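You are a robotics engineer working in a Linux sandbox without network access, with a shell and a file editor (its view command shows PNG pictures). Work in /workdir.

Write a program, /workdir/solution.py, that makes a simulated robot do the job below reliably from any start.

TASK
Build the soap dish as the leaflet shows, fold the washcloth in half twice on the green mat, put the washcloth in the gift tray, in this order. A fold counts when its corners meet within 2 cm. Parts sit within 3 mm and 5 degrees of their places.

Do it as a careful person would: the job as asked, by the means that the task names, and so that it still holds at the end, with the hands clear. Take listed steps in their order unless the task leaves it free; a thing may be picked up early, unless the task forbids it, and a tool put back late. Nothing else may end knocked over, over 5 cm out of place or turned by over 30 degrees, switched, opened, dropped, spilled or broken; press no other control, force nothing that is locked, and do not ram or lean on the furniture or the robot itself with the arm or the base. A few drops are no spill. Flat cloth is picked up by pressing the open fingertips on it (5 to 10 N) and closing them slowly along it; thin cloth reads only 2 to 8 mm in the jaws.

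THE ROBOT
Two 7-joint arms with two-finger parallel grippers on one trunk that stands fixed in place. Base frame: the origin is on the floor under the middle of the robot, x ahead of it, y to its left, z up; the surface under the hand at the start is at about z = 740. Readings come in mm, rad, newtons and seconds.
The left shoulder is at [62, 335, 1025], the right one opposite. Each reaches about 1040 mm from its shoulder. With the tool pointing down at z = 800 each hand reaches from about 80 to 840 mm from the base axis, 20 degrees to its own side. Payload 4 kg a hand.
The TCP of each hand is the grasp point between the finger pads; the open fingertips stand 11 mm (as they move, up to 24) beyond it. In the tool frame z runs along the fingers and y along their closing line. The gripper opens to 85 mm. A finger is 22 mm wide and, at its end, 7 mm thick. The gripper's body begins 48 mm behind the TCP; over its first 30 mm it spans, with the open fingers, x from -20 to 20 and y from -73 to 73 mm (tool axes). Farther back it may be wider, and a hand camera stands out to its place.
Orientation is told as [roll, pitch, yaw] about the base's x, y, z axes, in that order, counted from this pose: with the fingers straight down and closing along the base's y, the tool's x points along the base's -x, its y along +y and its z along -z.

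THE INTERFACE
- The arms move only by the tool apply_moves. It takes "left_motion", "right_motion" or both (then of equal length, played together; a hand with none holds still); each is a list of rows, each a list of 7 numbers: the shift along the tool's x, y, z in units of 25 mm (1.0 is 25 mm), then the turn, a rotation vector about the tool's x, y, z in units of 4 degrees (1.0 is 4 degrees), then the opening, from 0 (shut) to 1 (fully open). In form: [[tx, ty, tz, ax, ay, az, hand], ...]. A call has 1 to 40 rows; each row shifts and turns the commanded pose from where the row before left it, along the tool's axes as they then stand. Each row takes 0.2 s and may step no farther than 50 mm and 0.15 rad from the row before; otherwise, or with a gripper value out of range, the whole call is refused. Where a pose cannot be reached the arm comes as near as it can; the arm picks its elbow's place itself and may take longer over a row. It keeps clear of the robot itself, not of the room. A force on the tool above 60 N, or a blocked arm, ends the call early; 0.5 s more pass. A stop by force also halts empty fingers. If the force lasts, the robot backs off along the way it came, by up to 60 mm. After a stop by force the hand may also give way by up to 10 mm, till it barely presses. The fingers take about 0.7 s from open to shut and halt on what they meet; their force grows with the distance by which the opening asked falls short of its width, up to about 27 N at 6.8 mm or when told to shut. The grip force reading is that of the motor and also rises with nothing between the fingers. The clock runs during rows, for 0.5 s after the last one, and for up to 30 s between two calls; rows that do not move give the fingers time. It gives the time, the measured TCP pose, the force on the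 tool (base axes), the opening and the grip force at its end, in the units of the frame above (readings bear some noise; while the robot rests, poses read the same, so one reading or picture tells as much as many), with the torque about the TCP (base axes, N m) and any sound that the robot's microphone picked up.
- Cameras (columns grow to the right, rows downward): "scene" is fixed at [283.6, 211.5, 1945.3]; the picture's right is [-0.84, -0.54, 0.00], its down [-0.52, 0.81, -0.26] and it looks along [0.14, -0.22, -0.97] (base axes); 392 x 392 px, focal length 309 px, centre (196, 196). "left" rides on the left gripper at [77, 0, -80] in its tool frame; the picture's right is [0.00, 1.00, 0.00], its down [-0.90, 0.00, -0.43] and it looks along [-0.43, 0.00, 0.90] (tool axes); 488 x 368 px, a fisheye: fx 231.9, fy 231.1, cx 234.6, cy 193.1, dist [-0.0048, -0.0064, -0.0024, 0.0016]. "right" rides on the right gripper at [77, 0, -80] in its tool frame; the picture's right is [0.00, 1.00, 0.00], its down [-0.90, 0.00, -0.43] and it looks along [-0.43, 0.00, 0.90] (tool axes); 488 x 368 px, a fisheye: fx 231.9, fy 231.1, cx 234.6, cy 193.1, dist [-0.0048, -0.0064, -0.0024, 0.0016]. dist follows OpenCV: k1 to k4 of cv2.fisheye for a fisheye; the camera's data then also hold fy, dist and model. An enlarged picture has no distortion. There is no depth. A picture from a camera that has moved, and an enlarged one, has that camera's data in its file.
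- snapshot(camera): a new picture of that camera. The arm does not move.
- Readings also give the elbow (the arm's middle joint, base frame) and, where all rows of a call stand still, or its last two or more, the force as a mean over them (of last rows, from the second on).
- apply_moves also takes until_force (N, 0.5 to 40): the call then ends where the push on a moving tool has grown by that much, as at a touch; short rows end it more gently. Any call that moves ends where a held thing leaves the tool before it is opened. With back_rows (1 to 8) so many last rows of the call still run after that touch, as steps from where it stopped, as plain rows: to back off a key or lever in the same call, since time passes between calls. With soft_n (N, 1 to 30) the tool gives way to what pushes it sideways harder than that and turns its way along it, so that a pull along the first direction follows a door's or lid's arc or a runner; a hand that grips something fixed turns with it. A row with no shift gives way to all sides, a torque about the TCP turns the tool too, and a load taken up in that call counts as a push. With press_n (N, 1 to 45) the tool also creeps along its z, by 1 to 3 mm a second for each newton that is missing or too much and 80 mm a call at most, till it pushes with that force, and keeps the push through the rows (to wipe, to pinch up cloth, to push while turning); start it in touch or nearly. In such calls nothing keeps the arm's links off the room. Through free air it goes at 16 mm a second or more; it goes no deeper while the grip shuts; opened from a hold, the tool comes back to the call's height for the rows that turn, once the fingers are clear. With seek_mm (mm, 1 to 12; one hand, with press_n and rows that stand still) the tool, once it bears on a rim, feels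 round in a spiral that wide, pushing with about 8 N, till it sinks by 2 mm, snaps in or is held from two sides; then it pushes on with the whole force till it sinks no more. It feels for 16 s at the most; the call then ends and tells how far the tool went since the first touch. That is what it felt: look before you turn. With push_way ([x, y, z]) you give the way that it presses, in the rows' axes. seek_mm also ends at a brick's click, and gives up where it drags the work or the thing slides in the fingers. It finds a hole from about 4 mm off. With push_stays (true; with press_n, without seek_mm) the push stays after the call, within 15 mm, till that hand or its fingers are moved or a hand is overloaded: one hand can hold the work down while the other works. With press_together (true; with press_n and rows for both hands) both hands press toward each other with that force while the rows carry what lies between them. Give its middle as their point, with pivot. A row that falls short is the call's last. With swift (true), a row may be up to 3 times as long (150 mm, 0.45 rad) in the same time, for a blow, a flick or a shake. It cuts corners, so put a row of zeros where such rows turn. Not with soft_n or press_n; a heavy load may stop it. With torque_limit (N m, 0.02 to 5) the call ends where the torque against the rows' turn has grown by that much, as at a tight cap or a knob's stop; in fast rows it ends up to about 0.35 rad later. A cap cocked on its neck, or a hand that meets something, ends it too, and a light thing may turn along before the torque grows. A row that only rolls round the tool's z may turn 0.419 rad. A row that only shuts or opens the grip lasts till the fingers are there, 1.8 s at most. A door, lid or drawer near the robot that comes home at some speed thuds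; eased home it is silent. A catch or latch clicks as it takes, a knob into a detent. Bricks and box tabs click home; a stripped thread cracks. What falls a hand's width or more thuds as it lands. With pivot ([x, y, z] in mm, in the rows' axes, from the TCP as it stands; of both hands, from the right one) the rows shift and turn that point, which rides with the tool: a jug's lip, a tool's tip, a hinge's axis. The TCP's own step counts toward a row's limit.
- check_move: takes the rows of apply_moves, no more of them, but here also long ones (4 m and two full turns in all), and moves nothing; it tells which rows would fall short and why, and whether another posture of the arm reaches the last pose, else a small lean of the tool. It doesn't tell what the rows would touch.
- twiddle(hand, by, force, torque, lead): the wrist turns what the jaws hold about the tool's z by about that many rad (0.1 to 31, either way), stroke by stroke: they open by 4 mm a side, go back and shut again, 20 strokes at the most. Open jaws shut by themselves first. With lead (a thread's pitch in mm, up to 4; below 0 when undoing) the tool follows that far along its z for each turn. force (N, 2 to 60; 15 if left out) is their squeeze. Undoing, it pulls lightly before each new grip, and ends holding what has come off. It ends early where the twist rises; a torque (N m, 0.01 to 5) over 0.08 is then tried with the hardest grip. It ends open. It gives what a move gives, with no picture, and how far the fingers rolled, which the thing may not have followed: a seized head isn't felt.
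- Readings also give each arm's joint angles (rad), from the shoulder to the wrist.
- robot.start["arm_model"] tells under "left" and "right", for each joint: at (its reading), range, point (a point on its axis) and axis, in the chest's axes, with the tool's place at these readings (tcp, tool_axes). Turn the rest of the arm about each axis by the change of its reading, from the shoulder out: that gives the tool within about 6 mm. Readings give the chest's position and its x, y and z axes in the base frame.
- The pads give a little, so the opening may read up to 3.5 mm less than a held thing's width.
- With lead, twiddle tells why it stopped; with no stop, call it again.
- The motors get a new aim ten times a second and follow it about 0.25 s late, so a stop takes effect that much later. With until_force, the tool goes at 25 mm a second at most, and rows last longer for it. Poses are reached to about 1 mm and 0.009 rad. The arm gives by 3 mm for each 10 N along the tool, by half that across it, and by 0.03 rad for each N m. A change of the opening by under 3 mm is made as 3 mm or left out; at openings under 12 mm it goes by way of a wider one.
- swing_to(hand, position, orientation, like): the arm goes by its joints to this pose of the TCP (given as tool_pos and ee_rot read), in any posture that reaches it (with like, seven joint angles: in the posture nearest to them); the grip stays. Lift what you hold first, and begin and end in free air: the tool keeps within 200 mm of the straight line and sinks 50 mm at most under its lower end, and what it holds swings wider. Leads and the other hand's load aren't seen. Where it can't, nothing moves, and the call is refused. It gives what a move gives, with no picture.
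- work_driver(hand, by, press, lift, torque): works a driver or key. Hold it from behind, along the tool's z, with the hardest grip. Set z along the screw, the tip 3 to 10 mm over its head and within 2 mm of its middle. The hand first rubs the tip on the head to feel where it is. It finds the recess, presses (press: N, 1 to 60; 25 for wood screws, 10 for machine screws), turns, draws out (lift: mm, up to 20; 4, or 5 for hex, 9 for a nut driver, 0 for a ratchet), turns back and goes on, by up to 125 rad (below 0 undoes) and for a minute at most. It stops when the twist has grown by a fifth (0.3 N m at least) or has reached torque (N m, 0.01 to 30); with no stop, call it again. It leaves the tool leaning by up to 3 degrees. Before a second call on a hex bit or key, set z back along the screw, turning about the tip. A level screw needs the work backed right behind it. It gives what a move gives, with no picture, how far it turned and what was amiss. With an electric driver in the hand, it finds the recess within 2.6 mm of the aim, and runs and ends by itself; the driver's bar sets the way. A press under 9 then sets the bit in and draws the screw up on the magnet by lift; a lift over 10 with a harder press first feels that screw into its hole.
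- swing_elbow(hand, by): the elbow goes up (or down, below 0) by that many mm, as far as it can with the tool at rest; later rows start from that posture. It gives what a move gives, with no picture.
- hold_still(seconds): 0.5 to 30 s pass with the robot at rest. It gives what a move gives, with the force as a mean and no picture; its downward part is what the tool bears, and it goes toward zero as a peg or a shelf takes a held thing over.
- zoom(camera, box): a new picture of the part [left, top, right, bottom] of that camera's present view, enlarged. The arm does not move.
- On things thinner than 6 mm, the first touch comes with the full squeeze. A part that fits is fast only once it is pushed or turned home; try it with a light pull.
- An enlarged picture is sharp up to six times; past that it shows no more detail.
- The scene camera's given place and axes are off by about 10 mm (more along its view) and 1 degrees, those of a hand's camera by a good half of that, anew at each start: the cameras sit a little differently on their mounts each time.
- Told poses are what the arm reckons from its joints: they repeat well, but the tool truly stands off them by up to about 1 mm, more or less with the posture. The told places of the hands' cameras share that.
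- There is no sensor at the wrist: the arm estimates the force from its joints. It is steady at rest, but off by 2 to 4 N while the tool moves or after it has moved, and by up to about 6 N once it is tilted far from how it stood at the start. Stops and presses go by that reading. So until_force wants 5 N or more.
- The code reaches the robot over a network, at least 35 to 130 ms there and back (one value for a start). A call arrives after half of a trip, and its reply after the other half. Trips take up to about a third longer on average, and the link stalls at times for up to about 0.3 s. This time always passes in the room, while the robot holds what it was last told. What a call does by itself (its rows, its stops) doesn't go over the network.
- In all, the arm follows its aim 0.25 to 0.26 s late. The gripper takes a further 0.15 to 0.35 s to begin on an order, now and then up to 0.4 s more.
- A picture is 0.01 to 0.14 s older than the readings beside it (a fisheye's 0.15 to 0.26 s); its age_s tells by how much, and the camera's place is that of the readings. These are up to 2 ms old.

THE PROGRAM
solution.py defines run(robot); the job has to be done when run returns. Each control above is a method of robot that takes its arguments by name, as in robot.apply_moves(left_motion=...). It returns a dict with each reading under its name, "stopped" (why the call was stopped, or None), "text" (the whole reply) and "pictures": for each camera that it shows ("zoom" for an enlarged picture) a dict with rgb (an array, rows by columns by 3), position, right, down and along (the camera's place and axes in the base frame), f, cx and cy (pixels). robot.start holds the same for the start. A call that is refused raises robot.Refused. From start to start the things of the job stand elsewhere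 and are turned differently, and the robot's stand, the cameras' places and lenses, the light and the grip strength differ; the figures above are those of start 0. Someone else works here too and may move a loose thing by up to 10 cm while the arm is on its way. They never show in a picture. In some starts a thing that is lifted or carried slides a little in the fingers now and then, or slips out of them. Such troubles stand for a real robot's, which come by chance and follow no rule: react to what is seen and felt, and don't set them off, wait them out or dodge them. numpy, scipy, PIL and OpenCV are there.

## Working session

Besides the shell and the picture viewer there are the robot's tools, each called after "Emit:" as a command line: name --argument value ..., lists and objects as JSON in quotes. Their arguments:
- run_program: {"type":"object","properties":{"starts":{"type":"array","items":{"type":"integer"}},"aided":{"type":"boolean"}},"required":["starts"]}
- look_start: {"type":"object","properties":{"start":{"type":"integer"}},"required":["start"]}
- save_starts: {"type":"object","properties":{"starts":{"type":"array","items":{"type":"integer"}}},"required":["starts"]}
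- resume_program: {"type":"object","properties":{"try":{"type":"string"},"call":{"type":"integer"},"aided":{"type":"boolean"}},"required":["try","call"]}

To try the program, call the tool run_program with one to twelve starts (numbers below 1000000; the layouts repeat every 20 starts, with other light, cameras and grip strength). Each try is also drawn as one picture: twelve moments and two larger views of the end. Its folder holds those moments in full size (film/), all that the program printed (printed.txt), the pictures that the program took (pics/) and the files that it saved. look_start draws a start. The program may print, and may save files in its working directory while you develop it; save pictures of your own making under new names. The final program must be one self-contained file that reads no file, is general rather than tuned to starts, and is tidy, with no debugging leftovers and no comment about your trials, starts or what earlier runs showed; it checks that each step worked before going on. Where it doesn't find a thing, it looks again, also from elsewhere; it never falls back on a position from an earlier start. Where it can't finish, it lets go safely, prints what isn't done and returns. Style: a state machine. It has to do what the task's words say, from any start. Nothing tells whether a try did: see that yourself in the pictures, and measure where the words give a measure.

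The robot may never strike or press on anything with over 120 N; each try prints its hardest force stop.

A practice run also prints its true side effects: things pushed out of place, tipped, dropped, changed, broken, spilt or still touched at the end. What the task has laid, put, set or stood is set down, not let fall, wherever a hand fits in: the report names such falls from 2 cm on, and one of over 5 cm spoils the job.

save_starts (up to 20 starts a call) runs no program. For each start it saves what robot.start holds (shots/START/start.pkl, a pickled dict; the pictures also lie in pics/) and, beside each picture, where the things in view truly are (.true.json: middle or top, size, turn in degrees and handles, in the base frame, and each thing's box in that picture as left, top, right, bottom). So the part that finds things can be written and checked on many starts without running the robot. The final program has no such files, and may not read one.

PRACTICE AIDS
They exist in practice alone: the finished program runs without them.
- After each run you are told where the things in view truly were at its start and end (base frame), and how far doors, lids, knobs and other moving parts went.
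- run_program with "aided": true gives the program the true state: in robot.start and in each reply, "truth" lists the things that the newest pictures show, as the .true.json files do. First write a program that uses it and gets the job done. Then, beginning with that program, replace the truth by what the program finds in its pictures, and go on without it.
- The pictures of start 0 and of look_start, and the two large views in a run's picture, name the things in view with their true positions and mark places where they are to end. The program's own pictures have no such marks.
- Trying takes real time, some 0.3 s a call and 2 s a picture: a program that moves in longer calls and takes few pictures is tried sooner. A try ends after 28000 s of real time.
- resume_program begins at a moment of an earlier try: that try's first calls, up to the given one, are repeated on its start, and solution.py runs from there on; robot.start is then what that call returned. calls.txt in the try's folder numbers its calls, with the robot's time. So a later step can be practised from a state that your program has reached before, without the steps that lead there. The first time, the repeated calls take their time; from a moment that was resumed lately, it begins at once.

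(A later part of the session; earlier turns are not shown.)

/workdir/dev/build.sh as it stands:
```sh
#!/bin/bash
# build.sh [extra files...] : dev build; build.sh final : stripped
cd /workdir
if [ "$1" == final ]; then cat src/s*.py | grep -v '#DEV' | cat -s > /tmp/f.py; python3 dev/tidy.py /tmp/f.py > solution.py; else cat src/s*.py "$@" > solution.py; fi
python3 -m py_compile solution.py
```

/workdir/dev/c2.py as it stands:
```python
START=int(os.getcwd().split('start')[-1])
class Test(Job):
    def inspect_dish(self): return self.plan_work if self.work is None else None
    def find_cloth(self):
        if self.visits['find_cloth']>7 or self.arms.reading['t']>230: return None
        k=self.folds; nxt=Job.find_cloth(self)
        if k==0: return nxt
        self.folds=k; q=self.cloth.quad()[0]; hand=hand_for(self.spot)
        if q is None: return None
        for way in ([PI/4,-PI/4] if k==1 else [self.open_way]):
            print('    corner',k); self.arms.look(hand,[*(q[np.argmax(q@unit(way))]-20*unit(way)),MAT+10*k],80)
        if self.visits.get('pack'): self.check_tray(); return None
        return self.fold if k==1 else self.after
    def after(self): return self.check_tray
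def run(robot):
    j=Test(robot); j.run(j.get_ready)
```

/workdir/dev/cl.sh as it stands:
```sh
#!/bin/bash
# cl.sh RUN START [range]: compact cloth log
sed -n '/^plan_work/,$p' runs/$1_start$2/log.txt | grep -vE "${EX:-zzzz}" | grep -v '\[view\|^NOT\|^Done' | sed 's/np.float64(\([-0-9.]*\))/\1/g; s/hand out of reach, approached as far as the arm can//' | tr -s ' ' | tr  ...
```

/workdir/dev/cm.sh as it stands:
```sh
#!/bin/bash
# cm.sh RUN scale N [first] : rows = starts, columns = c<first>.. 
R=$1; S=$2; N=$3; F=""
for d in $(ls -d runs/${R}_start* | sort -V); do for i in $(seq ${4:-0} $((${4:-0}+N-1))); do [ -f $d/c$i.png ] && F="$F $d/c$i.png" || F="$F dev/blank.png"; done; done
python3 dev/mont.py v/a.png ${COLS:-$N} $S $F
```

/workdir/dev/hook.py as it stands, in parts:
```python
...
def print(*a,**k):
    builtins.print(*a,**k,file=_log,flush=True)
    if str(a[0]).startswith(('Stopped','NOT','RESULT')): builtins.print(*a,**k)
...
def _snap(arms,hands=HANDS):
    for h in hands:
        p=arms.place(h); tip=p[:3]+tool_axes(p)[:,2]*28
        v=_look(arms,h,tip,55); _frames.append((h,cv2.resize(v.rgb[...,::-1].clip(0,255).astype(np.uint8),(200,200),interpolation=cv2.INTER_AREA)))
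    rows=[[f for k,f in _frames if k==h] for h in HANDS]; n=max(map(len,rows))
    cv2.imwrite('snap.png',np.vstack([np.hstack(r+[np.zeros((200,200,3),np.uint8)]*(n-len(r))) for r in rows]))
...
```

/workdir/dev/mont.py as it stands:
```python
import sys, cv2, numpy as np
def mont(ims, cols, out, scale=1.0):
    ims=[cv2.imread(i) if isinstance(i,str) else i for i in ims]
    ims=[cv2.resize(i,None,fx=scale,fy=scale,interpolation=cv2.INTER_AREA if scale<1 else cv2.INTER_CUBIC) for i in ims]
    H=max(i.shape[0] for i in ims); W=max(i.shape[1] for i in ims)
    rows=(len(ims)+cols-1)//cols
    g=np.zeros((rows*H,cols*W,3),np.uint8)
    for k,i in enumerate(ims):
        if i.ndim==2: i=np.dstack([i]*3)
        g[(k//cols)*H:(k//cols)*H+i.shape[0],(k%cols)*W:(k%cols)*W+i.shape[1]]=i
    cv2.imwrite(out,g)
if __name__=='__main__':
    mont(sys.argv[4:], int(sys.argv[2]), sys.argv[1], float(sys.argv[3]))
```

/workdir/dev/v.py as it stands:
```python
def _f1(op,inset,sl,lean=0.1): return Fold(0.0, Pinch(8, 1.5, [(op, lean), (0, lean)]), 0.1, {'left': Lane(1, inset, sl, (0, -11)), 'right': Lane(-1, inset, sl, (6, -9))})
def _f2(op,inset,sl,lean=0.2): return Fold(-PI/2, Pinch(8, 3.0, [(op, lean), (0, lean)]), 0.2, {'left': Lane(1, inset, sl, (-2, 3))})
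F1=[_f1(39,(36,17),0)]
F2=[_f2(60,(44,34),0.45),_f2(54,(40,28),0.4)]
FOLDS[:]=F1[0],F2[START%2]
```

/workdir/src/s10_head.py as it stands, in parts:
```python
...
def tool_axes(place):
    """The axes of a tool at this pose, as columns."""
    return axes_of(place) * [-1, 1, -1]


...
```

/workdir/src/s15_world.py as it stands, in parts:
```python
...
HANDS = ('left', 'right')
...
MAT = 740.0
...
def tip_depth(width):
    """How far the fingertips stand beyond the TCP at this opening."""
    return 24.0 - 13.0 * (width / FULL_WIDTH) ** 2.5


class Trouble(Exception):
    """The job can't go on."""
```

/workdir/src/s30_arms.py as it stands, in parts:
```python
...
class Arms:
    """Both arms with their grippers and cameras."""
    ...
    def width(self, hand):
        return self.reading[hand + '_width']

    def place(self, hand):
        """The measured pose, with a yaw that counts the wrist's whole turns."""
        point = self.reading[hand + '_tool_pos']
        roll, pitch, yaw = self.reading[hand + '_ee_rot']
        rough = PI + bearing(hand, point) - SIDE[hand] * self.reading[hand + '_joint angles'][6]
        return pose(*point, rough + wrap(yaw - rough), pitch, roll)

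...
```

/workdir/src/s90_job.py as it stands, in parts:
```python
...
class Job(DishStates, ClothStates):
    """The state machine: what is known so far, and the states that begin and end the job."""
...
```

Emit:
run_program --starts '[36,37,38,39,40,41,42,43,44,45,46,47]' --aided true

```text
start 36: the program ran to its end; ended at 178 s after 89 calls; force stops 0; side effects: none; picture: runs/042_start36/film.png
truly, at the start (base frame, mm): soap dish frame middle [487.0, -182.0, 748.0], turned -77.0 degrees; wooden slat middle [629.0, -168.0, 754.0], turned -178.0 degrees; wooden slat middle [630.0, -206.0, 754.0], turned -178.0 degrees; wooden slat middle [632.0, -244.0, 754.0], turned -178.0 degrees; wooden slat middle [633.0, -282.0, 754.0], turned -178.0 degrees; wooden slat middle [634.0, -320.0, 754.0], turned -178.0 degrees; wooden slat middle [636.0, -358.0, 754.0], turned -178.0 degrees; violet soap bar middle [725.0, -259.0, 757.0], turned -88.0 degrees; washcloth middle [637.0, 291.0, 759.0], its own corners [[693.0, 246.0, 743.0], [592.0, 282.0, 743.0], [544.0, 391.0, 748.0], [760.0, 331.0, 745.0]], 43% lying open; green mat top [784.0, -30.0, 740.0], turned 90.0 degrees; gift tray top [678.0, -261.0, 745.0], turned -88.0 degrees; gift tray middle [678.0, -261.0, 752.0], turned -88.0 degrees
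truly, at the end (base frame, mm): soap dish frame middle [487.0, -182.0, 748.0], turned -77.0 degrees; wooden slat middle [629.0, -168.0, 754.0], turned -178.0 degrees; wooden slat middle [630.0, -206.0, 754.0], turned -178.0 degrees; wooden slat middle [632.0, -244.0, 754.0], turned -178.0 degrees; wooden slat middle [633.0, -282.0, 754.0], turned -178.0 degrees; wooden slat middle [635.0, -320.0, 754.0], turned -178.0 degrees; wooden slat middle [636.0, -358.0, 754.0], turned -178.0 degrees; violet soap bar middle [728.0, -259.0, 757.0], turned -87.0 degrees; washcloth middle [644.0, -234.0, 775.0], its own corners [[715.0, -287.0, 779.0], [726.0, -284.0, 781.0], [705.0, -290.0, 793.0], [714.0, -165.0, 748.0]], 32% lying open; green mat top [784.0, -30.0, 740.0], turned 90.0 degrees; gift tray top [679.0, -261.0, 745.0], turned -88.0 degrees; gift tray middle [679.0, -261.0, 752.0], turned -88.0 degrees; leaflet middle [940.0, -92.0, 873.0], turned -99.0 degrees; wing nut middle [711.0, -600.0, 758.0], turned -180.0 degrees

start 37: the program ran to its end; ended at 178 s after 87 calls; force stops 0; side effects: none; picture: runs/042_start37/film.png
truly, at the start (base frame, mm): soap dish frame middle [482.0, -249.0, 748.0], turned -85.0 degrees; wooden slat middle [645.0, -165.0, 754.0], turned 178.0 degrees; wooden slat middle [644.0, -203.0, 754.0], turned 178.0 degrees; wooden slat middle [642.0, -241.0, 754.0], turned 178.0 degrees; wooden slat middle [640.0, -279.0, 754.0], turned 178.0 degrees; wooden slat middle [639.0, -317.0, 754.0], turned 178.0 degrees; wooden slat middle [637.0, -355.0, 754.0], turned 178.0 degrees; violet soap bar middle [734.0, -263.0, 757.0], turned -92.0 degrees; washcloth middle [647.0, 306.0, 759.0], its own corners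 [[665.0, 233.0, 743.0], [591.0, 329.0, 743.0], [610.0, 424.0, 744.0], [752.0, 248.0, 744.0]], 37% lying open; green mat top [784.0, -30.0, 740.0], turned 90.0 degrees; gift tray top [687.0, -262.0, 745.0], turned -92.0 degrees; gift tray middle [687.0, -262.0, 752.0], turned -92.0 degrees
truly, at the end (base frame, mm): soap dish frame middle [482.0, -249.0, 748.0], turned -85.0 degrees; wooden slat middle [647.0, -167.0, 754.0], turned 177.0 degrees; wooden slat middle [644.0, -203.0, 754.0], turned 178.0 degrees; wooden slat middle [637.0, -238.0, 754.0], turned 180.0 degrees; wooden slat middle [639.0, -289.0, 754.0], turned -172.0 degrees; wooden slat middle [639.0, -317.0, 754.0], turned 178.0 degrees; wooden slat middle [638.0, -355.0, 754.0], turned 178.0 degrees; violet soap bar middle [764.0, -290.0, 757.0], turned -93.0 degrees; washcloth middle [678.0, -238.0, 768.0], its own corners [[730.0, -310.0, 754.0], [739.0, -305.0, 774.0], [725.0, -300.0, 780.0], [724.0, -286.0, 749.0]], 26% lying open; green mat top [784.0, -30.0, 740.0], turned 90.0 degrees; gift tray top [688.0, -262.0, 745.0], turned -92.0 degrees; gift tray middle [688.0, -262.0, 752.0], turned -92.0 degrees; wing nut middle [711.0, -600.0, 758.0], turned -180.0 degrees

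start 38: the program ran to its end; ended at 179 s after 89 calls; force stops 0; side effects: none; picture: runs/042_start38/film.png
truly, at the start (base frame, mm): soap dish frame middle [417.0, -390.0, 748.0], turned -91.0 degrees; wooden slat middle [538.0, -267.0, 754.0], turned -179.0 degrees; wooden slat middle [538.0, -305.0, 754.0], turned -179.0 degrees; wooden slat middle [539.0, -343.0, 754.0], turned -179.0 degrees; wooden slat middle [539.0, -381.0, 754.0], turned -179.0 degrees; wooden slat middle [540.0, -419.0, 754.0], turned -179.0 degrees; wooden slat middle [540.0, -457.0, 754.0], turned -179.0 degrees; violet soap bar middle [632.0, -361.0, 757.0], turned -89.0 degrees; washcloth middle [536.0, 154.0, 760.0], its own corners [[582.0, 102.0, 743.0], [490.0, 160.0, 743.0], [465.0, 269.0, 751.0], [663.0, 158.0, 744.0]], 41% lying open; green mat top [684.0, -130.0, 740.0], turned 90.0 degrees; gift tray top [585.0, -361.0, 745.0], turned -89.0 degrees; gift tray middle [585.0, -361.0, 752.0], turned -89.0 degrees; wing nut middle [611.0, -700.0, 758.0], turned -180.0 degrees; wing nut middle [611.0, -750.0, 758.0], turned -180.0 degrees; short wall middle [759.0, -700.0, 773.0], turned -180.0 degrees; wing nut middle [611.0, -800.0, 758.0], turned -180.0 degrees
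truly, at the end (base frame, mm): soap dish frame middle [417.0, -390.0, 748.0], turned -91.0 degrees; wooden slat middle [543.0, -272.0, 754.0], turned -179.0 degrees; wooden slat middle [538.0, -305.0, 754.0], turned -179.0 degrees; wooden slat middle [539.0, -343.0, 754.0], turned -179.0 degrees; wooden slat middle [540.0, -385.0, 754.0], turned -172.0 degrees; wooden slat middle [540.0, -419.0, 754.0], turned -179.0 degrees; wooden slat middle [540.0, -457.0, 754.0], turned -179.0 degrees; violet soap bar middle [632.0, -361.0, 757.0], turned -89.0 degrees; washcloth middle [567.0, -326.0, 775.0], its own corners [[621.0, -391.0, 779.0], [626.0, -396.0, 786.0], [611.0, -392.0, 796.0], [618.0, -375.0, 773.0]], 25% lying open; green mat top [684.0, -130.0, 740.0], turned 90.0 degrees; gift tray top [585.0, -361.0, 745.0], turned -89.0 degrees; gift tray middle [585.0, -361.0, 752.0], turned -89.0 degrees; wing nut middle [611.0, -700.0, 758.0], turned -180.0 degrees; leaflet middle [833.0, -90.0, 873.0], turned -87.0 degrees

start 39: the program ran to its end; ended at 169 s after 84 calls; force stops 0; side effects: none; picture: runs/042_start39/film.png
truly, at the start (base frame, mm): soap dish frame middle [478.0, -205.0, 748.0], turned 85.0 degrees; wooden slat middle [644.0, -160.0, 754.0], turned 179.0 degrees; wooden slat middle [643.0, -198.0, 754.0], turned 179.0 degrees; wooden slat middle [643.0, -236.0, 754.0], turned 179.0 degrees; wooden slat middle [642.0, -274.0, 754.0], turned 179.0 degrees; wooden slat middle [641.0, -312.0, 754.0], turned 179.0 degrees; wooden slat middle [641.0, -350.0, 754.0], turned 179.0 degrees; violet soap bar middle [735.0, -256.0, 757.0], turned -91.0 degrees; washcloth middle [668.0, 274.0, 760.0], its own corners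 [[707.0, 214.0, 743.0], [625.0, 284.0, 743.0], [612.0, 399.0, 751.0], [791.0, 275.0, 745.0]], 40% lying open; green mat top [784.0, -30.0, 740.0], turned 90.0 degrees; gift tray top [688.0, -256.0, 745.0], turned -91.0 degrees; gift tray middle [688.0, -256.0, 752.0], turned -91.0 degrees
truly, at the end (base frame, mm): soap dish frame middle [478.0, -205.0, 748.0], turned 85.0 degrees; wooden slat middle [643.0, -167.0, 754.0], turned 179.0 degrees; wooden slat middle [643.0, -205.0, 754.0], turned 179.0 degrees; wooden slat middle [642.0, -243.0, 754.0], turned 179.0 degrees; wooden slat middle [641.0, -281.0, 754.0], turned 179.0 degrees; wooden slat middle [641.0, -319.0, 754.0], turned 179.0 degrees; wooden slat middle [640.0, -357.0, 754.0], turned 179.0 degrees; violet soap bar middle [735.0, -263.0, 757.0], turned -91.0 degrees; washcloth middle [631.0, -10.0, 755.0], its own corners [[668.0, -81.0, 750.0], [679.0, -91.0, 755.0], [673.0, -80.0, 767.0], [679.0, -72.0, 743.0]], 27% lying open; green mat top [784.0, -30.0, 740.0], turned 90.0 degrees; gift tray top [688.0, -263.0, 745.0], turned -91.0 degrees; gift tray middle [688.0, -263.0, 752.0], turned -91.0 degrees; wing nut middle [711.0, -600.0, 758.0], turned -180.0 degrees; leaflet middle [987.0, -51.0, 873.0], turned -91.0 degrees

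start 40: the program ran to its end; ended at 180 s after 89 calls; force stops 0; side effects: none; picture: runs/042_start40/film.png
truly, at the start (base frame, mm): soap dish frame middle [432.0, -258.0, 748.0], turned -102.0 degrees; wooden slat middle [583.0, -214.0, 754.0], turned -177.0 degrees; wooden slat middle [585.0, -252.0, 754.0], turned -177.0 degrees; wooden slat middle [587.0, -290.0, 754.0], turned -177.0 degrees; wooden slat middle [589.0, -328.0, 754.0], turned -177.0 degrees; wooden slat middle [591.0, -366.0, 754.0], turned -177.0 degrees; wooden slat middle [592.0, -404.0, 754.0], turned -177.0 degrees; violet soap bar middle [681.0, -305.0, 757.0], turned -87.0 degrees; washcloth middle [547.0, 248.0, 758.0], its own corners [[599.0, 202.0, 743.0], [500.0, 245.0, 743.0], [451.0, 346.0, 752.0], [683.0, 275.0, 745.0]], 44% lying open; green mat top [734.0, -80.0, 740.0], turned 90.0 degrees; gift tray top [634.0, -307.0, 745.0], turned -87.0 degrees; gift tray middle [634.0, -307.0, 752.0], turned -87.0 degrees
truly, at the end (base frame, mm): soap dish frame middle [432.0, -258.0, 748.0], turned -102.0 degrees; wooden slat middle [584.0, -214.0, 754.0], turned -177.0 degrees; wooden slat middle [585.0, -252.0, 754.0], turned -177.0 degrees; wooden slat middle [587.0, -290.0, 754.0], turned -177.0 degrees; wooden slat middle [589.0, -328.0, 754.0], turned -177.0 degrees; wooden slat middle [591.0, -366.0, 754.0], turned -177.0 degrees; wooden slat middle [592.0, -404.0, 754.0], turned -177.0 degrees; violet soap bar middle [682.0, -305.0, 757.0], turned -87.0 degrees; washcloth middle [614.0, -280.0, 775.0], its own corners [[674.0, -341.0, 783.0], [681.0, -343.0, 787.0], [663.0, -340.0, 797.0], [670.0, -329.0, 776.0]], 27% lying open; green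 mat top [734.0, -80.0, 740.0], turned 90.0 degrees; gift tray top [634.0, -307.0, 745.0], turned -87.0 degrees; gift tray middle [634.0, -307.0, 752.0], turned -87.0 degrees; leaflet middle [915.0, -109.0, 873.0], turned -92.0 degrees; wing nut middle [661.0, -650.0, 758.0], turned -180.0 degrees

start 41: the program ran to its end; ended at 176 s after 87 calls; force stops 0; side effects: none; picture: runs/042_start41/film.png
truly, at the start (base frame, mm): soap dish frame middle [333.0, -227.0, 748.0], turned -94.0 degrees; wooden slat middle [530.0, -197.0, 754.0], turned 168.0 degrees; wooden slat middle [522.0, -235.0, 754.0], turned 168.0 degrees; wooden slat middle [515.0, -272.0, 754.0], turned 168.0 degrees; wooden slat middle [507.0, -309.0, 754.0], turned 168.0 degrees; wooden slat middle [500.0, -346.0, 754.0], turned 168.0 degrees; wooden slat middle [492.0, -384.0, 754.0], turned 168.0 degrees; violet soap bar middle [602.0, -309.0, 757.0], turned -102.0 degrees; washcloth middle [467.0, 223.0, 758.0], its own corners [[523.0, 183.0, 743.0], [420.0, 212.0, 743.0], [359.0, 307.0, 748.0], [596.0, 271.0, 744.0]], 44% lying open; green mat top [634.0, -80.0, 740.0], turned 90.0 degrees; gift tray top [556.0, -300.0, 745.0], turned -102.0 degrees; gift tray middle [556.0, -300.0, 752.0], turned -102.0 degrees; leaflet middle [845.0, -6.0, 873.0], turned -86.0 degrees
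truly, at the end (base frame, mm): soap dish frame middle [333.0, -227.0, 748.0], turned -94.0 degrees; wooden slat middle [530.0, -198.0, 754.0], turned 168.0 degrees; wooden slat middle [523.0, -235.0, 754.0], turned 168.0 degrees; wooden slat middle [515.0, -272.0, 754.0], turned 168.0 degrees; wooden slat middle [507.0, -309.0, 754.0], turned 169.0 degrees; wooden slat middle [504.0, -349.0, 754.0], turned 171.0 degrees; wooden slat middle [492.0, -384.0, 754.0], turned 168.0 degrees; violet soap bar middle [627.0, -347.0, 757.0], turned -102.0 degrees; washcloth middle [521.0, -213.0, 764.0], its own corners [[581.0, -129.0, 743.0], [599.0, -337.0, 749.0], [580.0, -334.0, 759.0], [554.0, -77.0, 758.0]], 48% lying open; green mat top [634.0, -80.0, 740.0], turned 90.0 degrees; gift tray top [556.0, -300.0, 745.0], turned -102.0 degrees; gift tray middle [556.0, -300.0, 752.0], turned -102.0 degrees; wing nut middle [561.0, -650.0, 758.0], turned -180.0 degrees

start 42: the program ran to its end; ended at 188 s after 89 calls; force stops 0; side effects: none; picture: runs/042_start42/film.png
truly, at the start (base frame, mm): soap dish frame middle [411.0, -317.0, 748.0], turned -86.0 degrees; wooden slat middle [729.0, -369.0, 754.0], turned 88.0 degrees; wooden slat middle [691.0, -368.0, 754.0], turned 88.0 degrees; wooden slat middle [653.0, -367.0, 754.0], turned 88.0 degrees; wooden slat middle [615.0, -365.0, 754.0], turned 88.0 degrees; wooden slat middle [577.0, -364.0, 754.0], turned 88.0 degrees; wooden slat middle [539.0, -363.0, 754.0], turned 88.0 degrees; violet soap bar middle [630.0, -459.0, 757.0], turned 178.0 degrees; washcloth middle [625.0, 111.0, 760.0], its own corners [[663.0, 51.0, 743.0], [581.0, 117.0, 743.0], [564.0, 231.0, 749.0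], [749.0, 118.0, 745.0]], 41% lying open; green mat top [734.0, -180.0, 740.0], turned 90.0 degrees; gift tray top [632.0, -412.0, 745.0], turned 178.0 degrees; gift tray middle [632.0, -412.0, 752.0], turned 178.0 degrees
truly, at the end (base frame, mm): soap dish frame middle [411.0, -317.0, 748.0], turned -86.0 degrees; wooden slat middle [729.0, -370.0, 754.0], turned 88.0 degrees; wooden slat middle [691.0, -368.0, 754.0], turned 88.0 degrees; wooden slat middle [653.0, -367.0, 754.0], turned 88.0 degrees; wooden slat middle [615.0, -366.0, 754.0], turned 88.0 degrees; wooden slat middle [577.0, -364.0, 754.0], turned 88.0 degrees; wooden slat middle [539.0, -363.0, 754.0], turned 88.0 degrees; violet soap bar middle [631.0, -460.0, 757.0], turned 178.0 degrees; washcloth middle [603.0, -386.0, 775.0], its own corners [[655.0, -458.0, 773.0], [663.0, -459.0, 777.0], [654.0, -454.0, 795.0], [691.0, -370.0, 768.0]], 31% lying open; green mat top [734.0, -180.0, 740.0], turned 90.0 degrees; gift tray top [632.0, -412.0, 745.0], turned 178.0 degrees; gift tray middle [632.0, -412.0, 752.0], turned 178.0 degrees; wing nut middle [661.0, -750.0, 758.0], turned 180.0 degrees

start 43: the program ran to its end; ended at 176 s after 87 calls; force stops 0; side effects: none; picture: runs/042_start43/film.png
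truly, at the start (base frame, mm): soap dish frame middle [434.0, -207.0, 748.0], turned -100.0 degrees; wooden slat middle [574.0, -157.0, 754.0], turned 178.0 degrees; wooden slat middle [573.0, -195.0, 754.0], turned 178.0 degrees; wooden slat middle [572.0, -233.0, 754.0], turned 178.0 degrees; wooden slat middle [571.0, -271.0, 754.0], turned 178.0 degrees; wooden slat middle [570.0, -309.0, 754.0], turned 178.0 degrees; wooden slat middle [568.0, -347.0, 754.0], turned 178.0 degrees; violet soap bar middle [664.0, -255.0, 757.0], turned -92.0 degrees; washcloth middle [597.0, 313.0, 760.0], its own corners [[641.0, 257.0, 743.0], [552.0, 314.0, 743.0], [521.0, 425.0, 749.0], [723.0, 325.0, 745.0]], 41% lying open; green mat top [734.0, -30.0, 740.0], turned 90.0 degrees; gift tray top [617.0, -254.0, 745.0], turned -92.0 degrees; gift tray middle [617.0, -254.0, 752.0], turned -92.0 degrees; wing nut middle [661.0, -600.0, 758.0], turned 180.0 degrees
truly, at the end (base frame, mm): soap dish frame middle [434.0, -207.0, 748.0], turned -100.0 degrees; wooden slat middle [576.0, -158.0, 754.0], turned 178.0 degrees; wooden slat middle [574.0, -196.0, 754.0], turned 178.0 degrees; wooden slat middle [572.0, -234.0, 754.0], turned 179.0 degrees; wooden slat middle [573.0, -273.0, 754.0], turned 176.0 degrees; wooden slat middle [571.0, -310.0, 754.0], turned 178.0 degrees; wooden slat middle [570.0, -348.0, 754.0], turned 178.0 degrees; violet soap bar middle [696.0, -285.0, 757.0], turned -92.0 degrees; washcloth middle [610.0, -227.0, 768.0], its own corners [[667.0, -293.0, 758.0], [671.0, -288.0, 776.0], [662.0, -289.0, 777.0], [694.0, -183.0, 751.0]], 29% lying open; green mat top [734.0, -30.0, 740.0], turned 90.0 degrees; gift tray top [619.0, -255.0, 745.0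], turned -92.0 degrees; gift tray middle [619.0, -255.0, 752.0], turned -92.0 degrees; wing nut middle [661.0, -600.0, 758.0], turned 180.0 degrees

start 44: the program ran to its end; ended at 193 s after 93 calls; force stops 0; side effects: none; picture: runs/042_start44/film.png
truly, at the start (base frame, mm): soap dish frame middle [507.0, -84.0, 748.0], turned -89.0 degrees; wooden slat middle [628.0, -110.0, 754.0], turned -180.0 degrees; wooden slat middle [628.0, -148.0, 754.0], turned -180.0 degrees; wooden slat middle [628.0, -186.0, 754.0], turned -180.0 degrees; wooden slat middle [628.0, -224.0, 754.0], turned -180.0 degrees; wooden slat middle [628.0, -262.0, 754.0], turned -180.0 degrees; wooden slat middle [628.0, -300.0, 754.0], turned -180.0 degrees; violet soap bar middle [721.0, -205.0, 757.0], turned -90.0 degrees; washcloth middle [626.0, 342.0, 759.0], its own corners [[645.0, 274.0, 743.0], [563.0, 369.0, 744.0], [589.0, 466.0, 743.0], [735.0, 295.0, 744.0]], 37% lying open; green mat top [784.0, 20.0, 740.0], turned 90.0 degrees; gift tray top [674.0, -205.0, 745.0], turned -90.0 degrees; gift tray middle [674.0, -205.0, 752.0], turned -90.0 degrees
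truly, at the end (base frame, mm): soap dish frame middle [507.0, -84.0, 748.0], turned -89.0 degrees; wooden slat middle [628.0, -110.0, 754.0], turned 180.0 degrees; wooden slat middle [628.0, -148.0, 754.0], turned -180.0 degrees; wooden slat middle [628.0, -186.0, 754.0], turned -180.0 degrees; wooden slat middle [643.0, -229.0, 754.0], turned -174.0 degrees; wooden slat middle [628.0, -262.0, 754.0], turned -180.0 degrees; wooden slat middle [628.0, -300.0, 754.0], turned -180.0 degrees; violet soap bar middle [721.0, -205.0, 757.0], turned -90.0 degrees; washcloth middle [643.0, -172.0, 774.0], its own corners [[703.0, -233.0, 776.0], [716.0, -235.0, 778.0], [705.0, -237.0, 794.0], [721.0, -141.0, 749.0]], 30% lying open; green mat top [784.0, 20.0, 740.0], turned 90.0 degrees; gift tray top [674.0, -205.0, 745.0], turned -90.0 degrees; gift tray middle [674.0, -205.0, 752.0], turned -90.0 degrees; wing nut middle [711.0, -550.0, 758.0], turned -180.0 degrees; leaflet middle [965.0, 3.0, 873.0], turned -93.0 degrees

start 45: the program ran to its end; ended at 178 s after 87 calls; force stops 0; side effects: none; picture: runs/042_start45/film.png
truly, at the start (base frame, mm): soap dish frame middle [434.0, -139.0, 748.0], turned -86.0 degrees; wooden slat middle [681.0, -355.0, 754.0], turned -11.0 degrees; wooden slat middle [688.0, -318.0, 754.0], turned -11.0 degrees; wooden slat middle [695.0, -281.0, 754.0], turned -11.0 degrees; wooden slat middle [702.0, -243.0, 754.0], turned -11.0 degrees; wooden slat middle [709.0, -206.0, 754.0], turned -11.0 degrees; wooden slat middle [717.0, -169.0, 754.0], turned -11.0 degrees; violet soap bar middle [608.0, -245.0, 757.0], turned 79.0 degrees; washcloth middle [510.0, 292.0, 759.0], its own corners [[559.0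, 238.0, 743.0], [463.0, 286.0, 743.0], [424.0, 389.0, 750.0], [633.0, 325.0, 745.0]], 43% lying open; green mat top [734.0, -30.0, 740.0], turned 90.0 degrees; gift tray top [654.0, -253.0, 745.0], turned 79.0 degrees; gift tray middle [654.0, -253.0, 752.0], turned 79.0 degrees
truly, at the end (base frame, mm): soap dish frame middle [434.0, -139.0, 748.0], turned -86.0 degrees; wooden slat middle [681.0, -355.0, 754.0], turned -11.0 degrees; wooden slat middle [693.0, -329.0, 754.0], turned -10.0 degrees; wooden slat middle [717.0, -303.0, 754.0], turned -7.0 degrees; wooden slat middle [703.0, -240.0, 754.0], turned -16.0 degrees; wooden slat middle [710.0, -207.0, 754.0], turned -9.0 degrees; wooden slat middle [721.0, -170.0, 754.0], turned -11.0 degrees; violet soap bar middle [608.0, -245.0, 757.0], turned 79.0 degrees; washcloth middle [635.0, -219.0, 773.0], its own corners [[693.0, -289.0, 748.0], [700.0, -288.0, 752.0], [693.0, -290.0, 767.0], [687.0, -156.0, 762.0]], 29% lying open; green mat top [734.0, -30.0, 740.0], turned 90.0 degrees; gift tray top [654.0, -253.0, 745.0], turned 79.0 degrees; gift tray middle [654.0, -253.0, 752.0], turned 79.0 degrees; wing nut middle [661.0, -600.0, 758.0], turned -180.0 degrees

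start 46: the program ran to its end; ended at 164 s after 84 calls; force stops 0; side effects: none; picture: runs/042_start46/film.png
truly, at the start (base frame, mm): soap dish frame middle [440.0, -342.0, 748.0], turned -93.0 degrees; wooden slat middle [583.0, -227.0, 754.0], turned -167.0 degrees; wooden slat middle [592.0, -264.0, 754.0], turned -167.0 degrees; wooden slat middle [600.0, -301.0, 754.0], turned -167.0 degrees; wooden slat middle [608.0, -338.0, 754.0], turned -167.0 degrees; wooden slat middle [617.0, -376.0, 754.0], turned -167.0 degrees; wooden slat middle [625.0, -413.0, 754.0], turned -167.0 degrees; violet soap bar middle [695.0, -299.0, 757.0], turned -77.0 degrees; washcloth middle [556.0, 181.0, 759.0], its own corners [[615.0, 139.0, 743.0], [512.0, 170.0, 743.0], [454.0, 273.0, 747.0], [681.0, 227.0, 745.0]], 44% lying open; green mat top [734.0, -130.0, 740.0], turned 90.0 degrees; gift tray top [649.0, -310.0, 745.0], turned -77.0 degrees; gift tray middle [649.0, -310.0, 752.0], turned -77.0 degrees
truly, at the end (base frame, mm): soap dish frame middle [440.0, -342.0, 748.0], turned -93.0 degrees; wooden slat middle [583.0, -227.0, 754.0], turned -167.0 degrees; wooden slat middle [592.0, -264.0, 754.0], turned -167.0 degrees; wooden slat middle [600.0, -301.0, 754.0], turned -167.0 degrees; wooden slat middle [608.0, -338.0, 754.0], turned -167.0 degrees; wooden slat middle [617.0, -376.0, 754.0], turned -167.0 degrees; wooden slat middle [625.0, -413.0, 754.0], turned -167.0 degrees; violet soap bar middle [695.0, -299.0, 757.0], turned -77.0 degrees; washcloth middle [602.0, -34.0, 754.0], its own corners [[668.0, -105.0, 745.0], [663.0, -106.0, 752.0], [649.0, -80.0, 768.0], [641.0, -97.0, 743.0]], 28% lying open; green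 mat top [734.0, -130.0, 740.0], turned 90.0 degrees; gift tray top [649.0, -310.0, 745.0], turned -77.0 degrees; gift tray middle [649.0, -310.0, 752.0], turned -77.0 degrees; leaflet middle [955.0, -91.0, 873.0], turned -95.0 degrees

start 47: the program ran to its end; ended at 170 s after 87 calls; force stops 0; side effects: none; picture: runs/042_start47/film.png
truly, at the start (base frame, mm): soap dish frame middle [381.0, -215.0, 748.0], turned 58.0 degrees; wooden slat middle [648.0, -299.0, 754.0], turned -4.0 degrees; wooden slat middle [650.0, -261.0, 754.0], turned -4.0 degrees; wooden slat middle [653.0, -223.0, 754.0], turned -4.0 degrees; wooden slat middle [656.0, -185.0, 754.0], turned -4.0 degrees; wooden slat middle [659.0, -147.0, 754.0], turned -4.0 degrees; wooden slat middle [661.0, -109.0, 754.0], turned -4.0 degrees; violet soap bar middle [562.0, -197.0, 757.0], turned 86.0 degrees; washcloth middle [552.0, 328.0, 760.0], its own corners [[601.0, 277.0, 743.0], [506.0, 330.0, 743.0], [472.0, 438.0, 748.0], [681.0, 342.0, 745.0]], 41% lying open; green mat top [684.0, 20.0, 740.0], turned 90.0 degrees; gift tray top [609.0, -201.0, 745.0], turned 86.0 degrees; gift tray middle [609.0, -201.0, 752.0], turned 86.0 degrees; wing nut middle [611.0, -550.0, 758.0], turned -180.0 degrees
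truly, at the end (base frame, mm): soap dish frame middle [381.0, -215.0, 748.0], turned 58.0 degrees; wooden slat middle [648.0, -299.0, 754.0], turned -4.0 degrees; wooden slat middle [655.0, -267.0, 754.0], turned -4.0 degrees; wooden slat middle [674.0, -244.0, 754.0], turned 5.0 degrees; wooden slat middle [656.0, -178.0, 754.0], turned -10.0 degrees; wooden slat middle [664.0, -150.0, 754.0], turned 0.0 degrees; wooden slat middle [662.0, -110.0, 754.0], turned -4.0 degrees; violet soap bar middle [562.0, -197.0, 757.0], turned 86.0 degrees; washcloth middle [591.0, -156.0, 773.0], its own corners [[649.0, -231.0, 749.0], [657.0, -231.0, 758.0], [640.0, -231.0, 771.0], [646.0, -139.0, 748.0]], 25% lying open; green mat top [684.0, 20.0, 740.0], turned 90.0 degrees; gift tray top [609.0, -201.0, 745.0], turned 86.0 degrees; gift tray middle [609.0, -201.0, 752.0], turned 86.0 degrees; wing nut middle [611.0, -550.0, 758.0], turned -180.0 degrees
```

```bash
cd /workdir; python3 dev/fs.py 042; for s in 36 37 38 39 40 41 42 43 44 45 46 47; do sed -n '/^pack/,$p' runs/042_start$s/log.txt | grep -E 'touch|pinch|lifted|hang|!!' | sed 's/np.float64(\([-0-9.]*\))/\1/g' | tr -s ' ' | tr '\n' '|'; echo; done; COLS=6 bash dev/cm.sh 042 0.6 1 3
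```

```text
36: F1 w4.4/4.4 R 3,-14,5 L 10,-16,17 slid 2,2 -13,6 X | w6.7 21 4,-13 41 -16,5,33 34 26,-17 tot 30 S31 | w7.6 21 1,-122 41 -9,-125,45 34 21,6 tot 116 S125 X
37: F1 w4.4/3.2 R -4,-10,6 L -5,-12,20 slid -7,1 -1,1 | w7.2 21 -6,-9 41 -9,3,26 34 8,-10 tot 19 S13 | w8.4 21 6,-24 41 1,-14,31 34 14,-5 tot 29 S25 X
38: F1 w6.4/5.6 R -5,-13,5 L 1,-17,16 slid -6,1 -4,2 | w6.4 21 -3,-11 41 -20,-1,28 34 19,-12 tot 23 S22 | w9.1 21 3,-16 41 -7,-17,23 34 15,-4 tot 20 S22
39: F1 w4.0/2.9 R -10,-13,6 L -2,-14,17 slid -5,0 -4,1 | w6.8 21 -10,-11 41 -11,-4,29 34 11,-16 tot 27 S20 X | w6.8 21 -11,-9 41 -6,-8,24 34 6,-11 tot 20 S19 X
40: F1 w4.4/6.5 R 3,-13,5 L 8,-17,18 slid 1,1 -7,6 | w7.6 21 3,-12 41 -10,10,34 34 20,-22 tot 34 S30 | w8.0 21 4,-12 41 -7,-11,21 34 18,-3 tot 15 S18 X
41: F1 w5.9/2.8 R 0,-14,5 L 9,-13,18 slid 1,1 -13,1 | w5.6 21 1,-11 41 -23,-2,33 34 26,-23 tot 34 S35 X | w4.5 21 27,-52 41 26,-257,1 34 19,-3 tot 55 S264 X
42: F1 w4.8/4.4 R -5,-6,4 L 2,-15,18 slid 1,2 -8,3 | w6.8 21 -4,-7 41 -17,17,34 34 16,-26 tot 33 S31 | w8.5 21 -36,-88 41 -37,-84,27 34 9,-5 tot 93 S95 X
43: F1 w4.3/3.2 R -5,-9,6 L -11,-14,22 slid -9,-2 0,0 | w7.3 21 -5,-9 41 -12,4,29 34 13,-10 tot 19 S16 | w8.4 21 -27,-110 41 -32,-106,26 34 9,1 tot 109 S113 X
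44: F1 w4.0/5.3 R 4,-13,3 L 5,-15,18 slid 2,-1 -8,4 | w6.5 21 5,-12 41 -12,8,34 34 22,-18 tot 30 S28 | w6.8 21 -18,-92 41 -16,-96,45 34 11,2 tot 90 S97 X
45: F1 w4.1/5.3 R 7,-10,6 L 7,-15,18 slid 0,-1 -11,6 | w6.8 21 6,-11 41 -10,5,34 34 19,-17 tot 28 S25 | w8.0 21 6,-133 41 6,-134,5 34 7,2 tot 131 S134 X
46: F1 w5.9/3.6 R 26,-7,0 L 30,-16,5 slid 5,1 0,1 X | w6.7 21 26,-7 41 6,22,33 34 14,-26 tot 33 S35 X | w6.7 21 27,-8 41 8,17,25 34 14,-26 tot 34 S31 X
47: F1 w4.8/4.1 R -3,-6,4 L 4,-16,18 slid 1,1 -8,6 | w6.7 21 -3,-7 41 -20,-1,32 34 22,-7 tot 14 S23 | w7.8 21 3,-92 41 -6,-92,23 34 17,0 tot 92 S93 X
 touch [(-1.0, 2.0)]| pinch [(-6.5, 5.5, 7.1)]| lifted [7.1]| pinched [7.1]| hang [7.1]| !! strained {'right': array([ 0.3 , 1.5 , -15.2 , 0.02, -0.01, -0.01])}| !! right hand out of reach, approached as far as the arm can: row 1 (row 1: joint 4 at its end (1 is at the shoulder); short by 27.0 mm and 0.0 rad)| !! strained {'right': array([ -1. , 0. , -65.6 , 0.01, 0. , 0. ])}|
 touch [(1.2, 1.9)]| pinch [(-6.9, 4.5, 8.8)]| lifted [8.4]| pinched [8.4]| hang [8.4]|
 touch [(1.2, 3.5)]| pinch [(-6.6, 5.4, 8.3)]| lifted [8.3]| pinched [8.3]| hang [8.0]| !! strained {'right': array([ 1.48, 1.9 , 10.37, -0.01, 0.01, 0.01])}| !! strained {'right': array([ -2.9 , -0.2 , -15.5 , 0.03, -0.01, -0. ])}|
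 touch [(1.4, 3.3)]| pinch [(-5.8, 5.0, 6.8)]| lifted [6.1]|
 touch [(1.2, 1.8)]| pinch [(-7.3, 6.4, 8.0)]| lifted [8.0]| pinched [8.0]| hang [8.0]| !! strained {'right': array([ 1.99, 1.07, 11.17, -0. , 0.01, -0. ])}| !! strained {'right': array([ -2.1 , 1.4 , -17.3 , 0.03, -0.01, -0. ])}|
 touch [(1.5, 0.7)]| pinch [(-6.2, 3.8, 7.3)]| lifted [6.7]| pinched [6.7]| hang [6.4]|
 touch [(1.4, -0.1)]| pinch [(-6.9, 5.2, 8.2)]| lifted [7.5]| pinched [7.5]| hang [7.5]| !! strained {'right': array([ -1.5 , -0.4 , -14.5 , 0.02, -0.01, 0. ])}|
 touch [(1.4, 3.3)]| pinch [(-6.4, 5.7, 8.1)]| lifted [8.1]| pinched [8.1]| hang [8.1]|
 touch [(-0.8, 3.4)]| pinch [(-5.0, 6.0, 6.8)]| lifted [6.8]| pinched [6.8]| !! right hand out of reach, approached as far as the arm can: row 10 (row 10: the arm would meet the other arm; short by 11.0 mm and 0.0 rad)| !! strained {'right': array([ 31.4 , 224.88, -46.99, 0.11, 0.27, 0.2 ])}| hang [6.8]| !! strained {'right': array([ 2.26, 1.24, 11.07, 0.02, 0.01, -0. ])}| !! right hand out of reach, approached as far as the arm can: row 4 (row 4: joint 4 at its end (1 is at the shoulder); short by 9.0 mm and 0.0 rad)| !! strained {'right': array([ -2.8 , 1.2 , -19.5 , 0.02, -0.01, -0. ])}| !! right hand out of reach, approached as far as the arm can: row 1 (row 1: joint 4 at its end (1 is at the shoulder); short by 10.0 mm and 0.0 rad)| !! strained {'right': array([ -1.4, 0. , -62.2, 0. , 0. , -0. ])}|
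 touch [(1.1, 2.2)]| pinch [(-7.8, 5.1, 8.0)]| lifted [8.0]| pinched [8.0]| hang [8.0]|
 touch [(0.9, 0.8)]| pinch [(-7.9, 5.6, 6.7)]| lifted [6.4]|
 touch [(1.2, 0.9)]| pinch [(-7.4, 5.2, 8.1)]| lifted [7.8]| pinched [7.8]| hang [7.8]|
```

View /workdir/v/a.png

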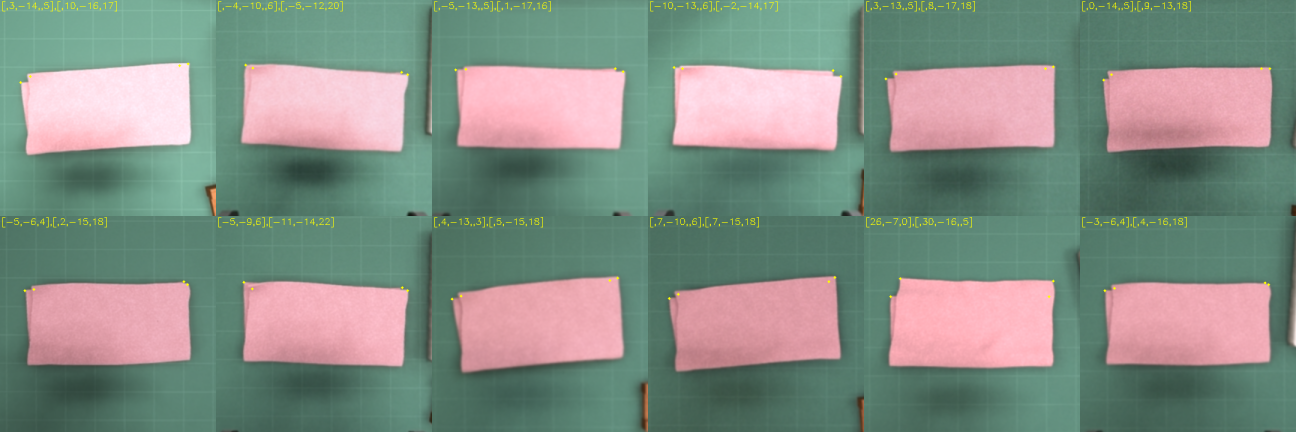

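```bash
cd /workdir; d=$(ls -d runs/038_start* | head -1); sed -n '/    def pack/,/return self.unclasp\|return self.release(\[.right.\], /p' $d/solution.py | head -50; grep -n 'PACK_' $d/solution.py | head -4; sed -n '/    def pinch/,/return self.holds/p' $d/solution.py; EX='touch|pinch|lifted|agrees|hanging|laid' bash dev/cl.sh 042 46 3,4; for s in 36 45 46; do ls runs/042_start$s/pics | tail -8 | tr '\n' ' '; done; python3 dev/mont.py v/a.png 4 0.8 runs/042_start46/c2.png runs/042_start46/c3.png runs/042_start36/c2.png runs/042_start36/c4.png
```

```text
    def pack(self):
        """Scoops up the cloth by the corner where its layers end, and trails it along a diagonal into the tray."""
        arms, (corners, _) = self.arms, self.cloth.quad()
        corner = corners[np.argmax(corners @ unit(self.open_way))]
        way, half = heading(corner - corners.mean(0)), length(corner - corners.mean(0))
        out, lead, hang = unit(way), half - PACK_DEPTH, 2 * half - PACK_DEPTH
        inner = corner - PACK_DEPTH * out
        turn = min(wrap(self.tray[5] + np.arange(1, 8, 2) * PI / 4 - way), key=lambda turn: abs(turn) + shortfall(
            'right', pose(*self.tray[:2] + (lead + PACK_LEAN * HAND_LENGTH) * unit(way + turn), MAT + 60)) / 30)
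        yaw = wrist_yaw('right', inner, way + PI / 2 + turn / 2) - turn / 2
        shut = reaching('right', inner + out * PACK_PINCH.opening / 2, MAT + 2 * CLOTH_THICK, yaw, -out * PACK_LEAN)
        print('    turn', round(turn, 2), shut)  #DEV
        if not self.pinch({'right': opened(shut, PACK_PINCH.opening)}, PACK_PINCH, way + PI):
            return self.release(['right'])
        self.film('pinched', ['right'])  #DEV
        start, way, yaw = arms.place('right'), way + turn, yaw + turn
        lift = [start + pose(*-out * back * hang, up) for back, up in ((0.3, 0.55 * hang), (0.6, hang + 20), (0.6, hang + 50))]
        arms.go('right', *lift, self.tray_pose(way, yaw, lead - hang, hang + 80), step=20, rest=2)
        self.film('hang', ['right'])  #DEV
        if not self.holds_cloth(['right'], TOP_PINCH):
            return self.release(['right'])
        sighted = TRAY.find(arms.look('right', self.tray, 300), self.tray[5])
        print('    tray now', [(place - self.tray)[:2].round() for place in sighted])  #DEV
        self.tray = sighted[0] if sighted else self.tray
        route = [(lead - hang, hang + 80), (lead - hang + 5, hang + 5), (lead - hang + 55, hang - 30), (lead - 12, 45), (lead, 22)]
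        route = [self.tray_pose(way, yaw, *point) for point in route]
        arms.go('right', *route, step=15)
        self.film('down', ['right'])  #DEV
        self.spot, self.open_way = self.tray[:2], way
        return self.unclasp({'right': route[-1]}, way)
1120:PACK_PINCH = Pinch(60, 7, 7)
1123:PACK_DEPTH = 44.0                       # how far from the corner the inner finger lands
1124:PACK_LEAN = 0.3
1405:        return reaching('right', middle + ahead * unit(way), TRAY_FLOOR + height, yaw, -PACK_LEAN * unit(way))
    def pinch(self, places, pinch, inward=None):
        """Pinches up the cloth with each hand at its pose, unless it has been moved. Tells whether all of them hold it.
        Given an inward way, the inner finger stays put and the outer one scoops up the cloth's end.
        """
        arms = self.arms
        arms.move({hand: [raised(place, 110), raised(place, 55)] for hand, place in places.items()},
                  width=pinch.opening, rest=2)
        if not all(self.cloth.agrees(arms.look(hand, raised(place, -20), 110), place) for hand, place in places.items()):
            return False
        arms.move({hand: [raised(place, 12)] for hand, place in places.items()}, step=15, until_force=12)
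        for hand, place in places.items():
            arms.go(hand, raised(place, -12), step=5, until_force=6)
        print('    touch', [((arms.place(hand) - places[hand])[2].round(1), arms.reading[hand + '_contact_force']) for hand in places])  #DEV
        sweep = pose(0, 0, 0) if inward is None else pose(*(pinch.opening - 5) / 2 * unit(inward), 0)
        shares = np.r_[np.linspace(0, 1, round(pinch.opening / 5) + 1)[1:], 1, 1]
        arms.play({hand: [(arms.place(hand) + share * sweep, (1 - share) * pinch.opening) for share in shares]
                   for hand in places}, press_n=pinch.force)
        print('    pinch', [((arms.place(hand) - places[hand])[2].round(1), arms.reading[hand + '_contact_force'][2], arms.width(hand)) for hand in places])  #DEV
        arms.move({hand: [raised(arms.place(hand), 25)] for hand in places}, step=8)
        print('    lifted', [arms.width(hand) for hand in places])  #DEV
        return self.holds_cloth(places, pinch)
F 48.4| cloth 0 None [547. 49.] area 0.564 [207. 206. 141. 257.] 23.6| TRUE open 0.56 sides [124 160 259 83]|open_out 51.8| edge 0.83 0 -0.22 [ 1. -35.]
F 84.5| cloth 0 0 [514. 29.] area 1.015 [265. 266. 268. 269.] 4.1| TRUE open 1.0 sides [265 265 264 262]|fold 88.2| lies [-10. -1.] 0.01| down [5.9 3.6]| open [72.5 72.5]

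100_zoom.json 100_zoom.png 109_zoom.json 109_zoom.png 110_zoom.json 110_zoom.png 112_zoom.json 112_zoom.png 100_zoom.json 100_zoom.png 106_zoom.json 106_zoom.png 107_zoom.json 107_zoom.png 109_zoom.json 109_zoom.png 092_zoom.json 092_zoom.png 102_zoom.json 102_zoom.png 103_zoom.json 103_zoom.png 105_zoom.json 105_zoom.png 
```

View /workdir/v/a.png

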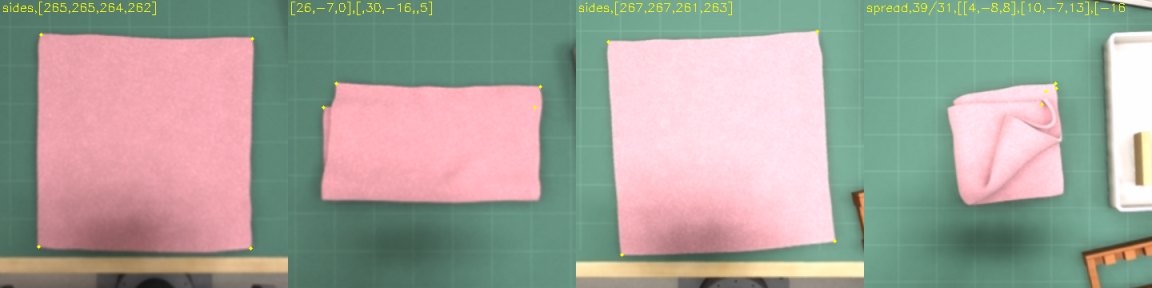

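```bash
cd /workdir; cat > dev/stage.py <<'E'
_stages=[]
def _stage(job,tag):
    r=job.arms.robot.snapshot(camera='scene'); t=[t for t in r.get('truth') or [] if t['name']=='washcloth']
    if not t:
        r=job.arms.robot.snapshot(camera='left'); t=[t for t in r.get('truth') or [] if t['name']=='washcloth']
    C=np.array(t[0]['own_corners']) if t else np.zeros((4,3))
    tips={h:job.arms.place(h)[:3]+tool_axes(job.arms.place(h))[:,2]*tip_depth(job.arms.width(h)) for h in HANDS}
    _stages.append(dict(state=job.state,folds=job.folds,tag=tag,C=C,tips=tips,w={h:job.arms.width(h) for h in HANDS},F={h:job.arms.reading[h+'_contact_force'] for h in HANDS}))
    pickle.dump(_stages,open('stages.pkl','wb'))
_play=Arms.play
def _staged(self,paths,**o):
    job=self.job; n=len(next(iter(paths.values())))
    if getattr(job,'state','') not in ('fold','pack'): return _play(self,paths,**o)
    if job.state=='fold' and n>12 and not o and all(self.asked[h]==0 for h in paths) and all(p[-1][1]==0 for p in paths.values()):
        cuts=[0,n//3,2*n//3,n-4,n]
        for a,b in zip(cuts,cuts[1:]):
            r=_play(self,{h:p[a:b] for h,p in paths.items()}); _stage(job,'arc%d'%b)
        _snap(self,paths)
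        return r
    r=_play(self,paths,**o)
    if 'press_n' in o or min(self.place(h)[2] for h in paths)<MAT+70 and 'until_force' not in o or job.state=='pack':
        _stage(job,'press' if 'press_n' in o else 'move'); 
        if 'press_n' not in o: _snap(self,paths)
    return r
Arms.play=_staged
_init=Job.__init__
def _init2(self,robot): _init(self,robot); self.arms.job=self
Job.__init__=_init2
for _n in ('fold','pack','find_cloth'):
    def _mk(n,f):
        def g(self):
            self.state=n
            if n!='find_cloth': _stage(self,'begin')
            return f(self)
        g.__name__=n; return g
    setattr(Job,_n,_mk(_n,getattr(Job,_n)))
def _tp(self,*a): _stage(self,'end'); raise Trouble('enough')
Job.tray_pose_=Job.tray_pose
def _film2(self,tag='',hands=HANDS):
    print('   ',tag,[self.arms.width(h) for h in hands])
    if tag=='hang': raise Trouble('enough')
Job.film=_film2
E
bash dev/build.sh dev/hook.py dev/stage.py dev/c2.py dev/v.py; COLS=6 bash dev/cm.sh 042 0.6 1 4
```

```text
(no output)
```

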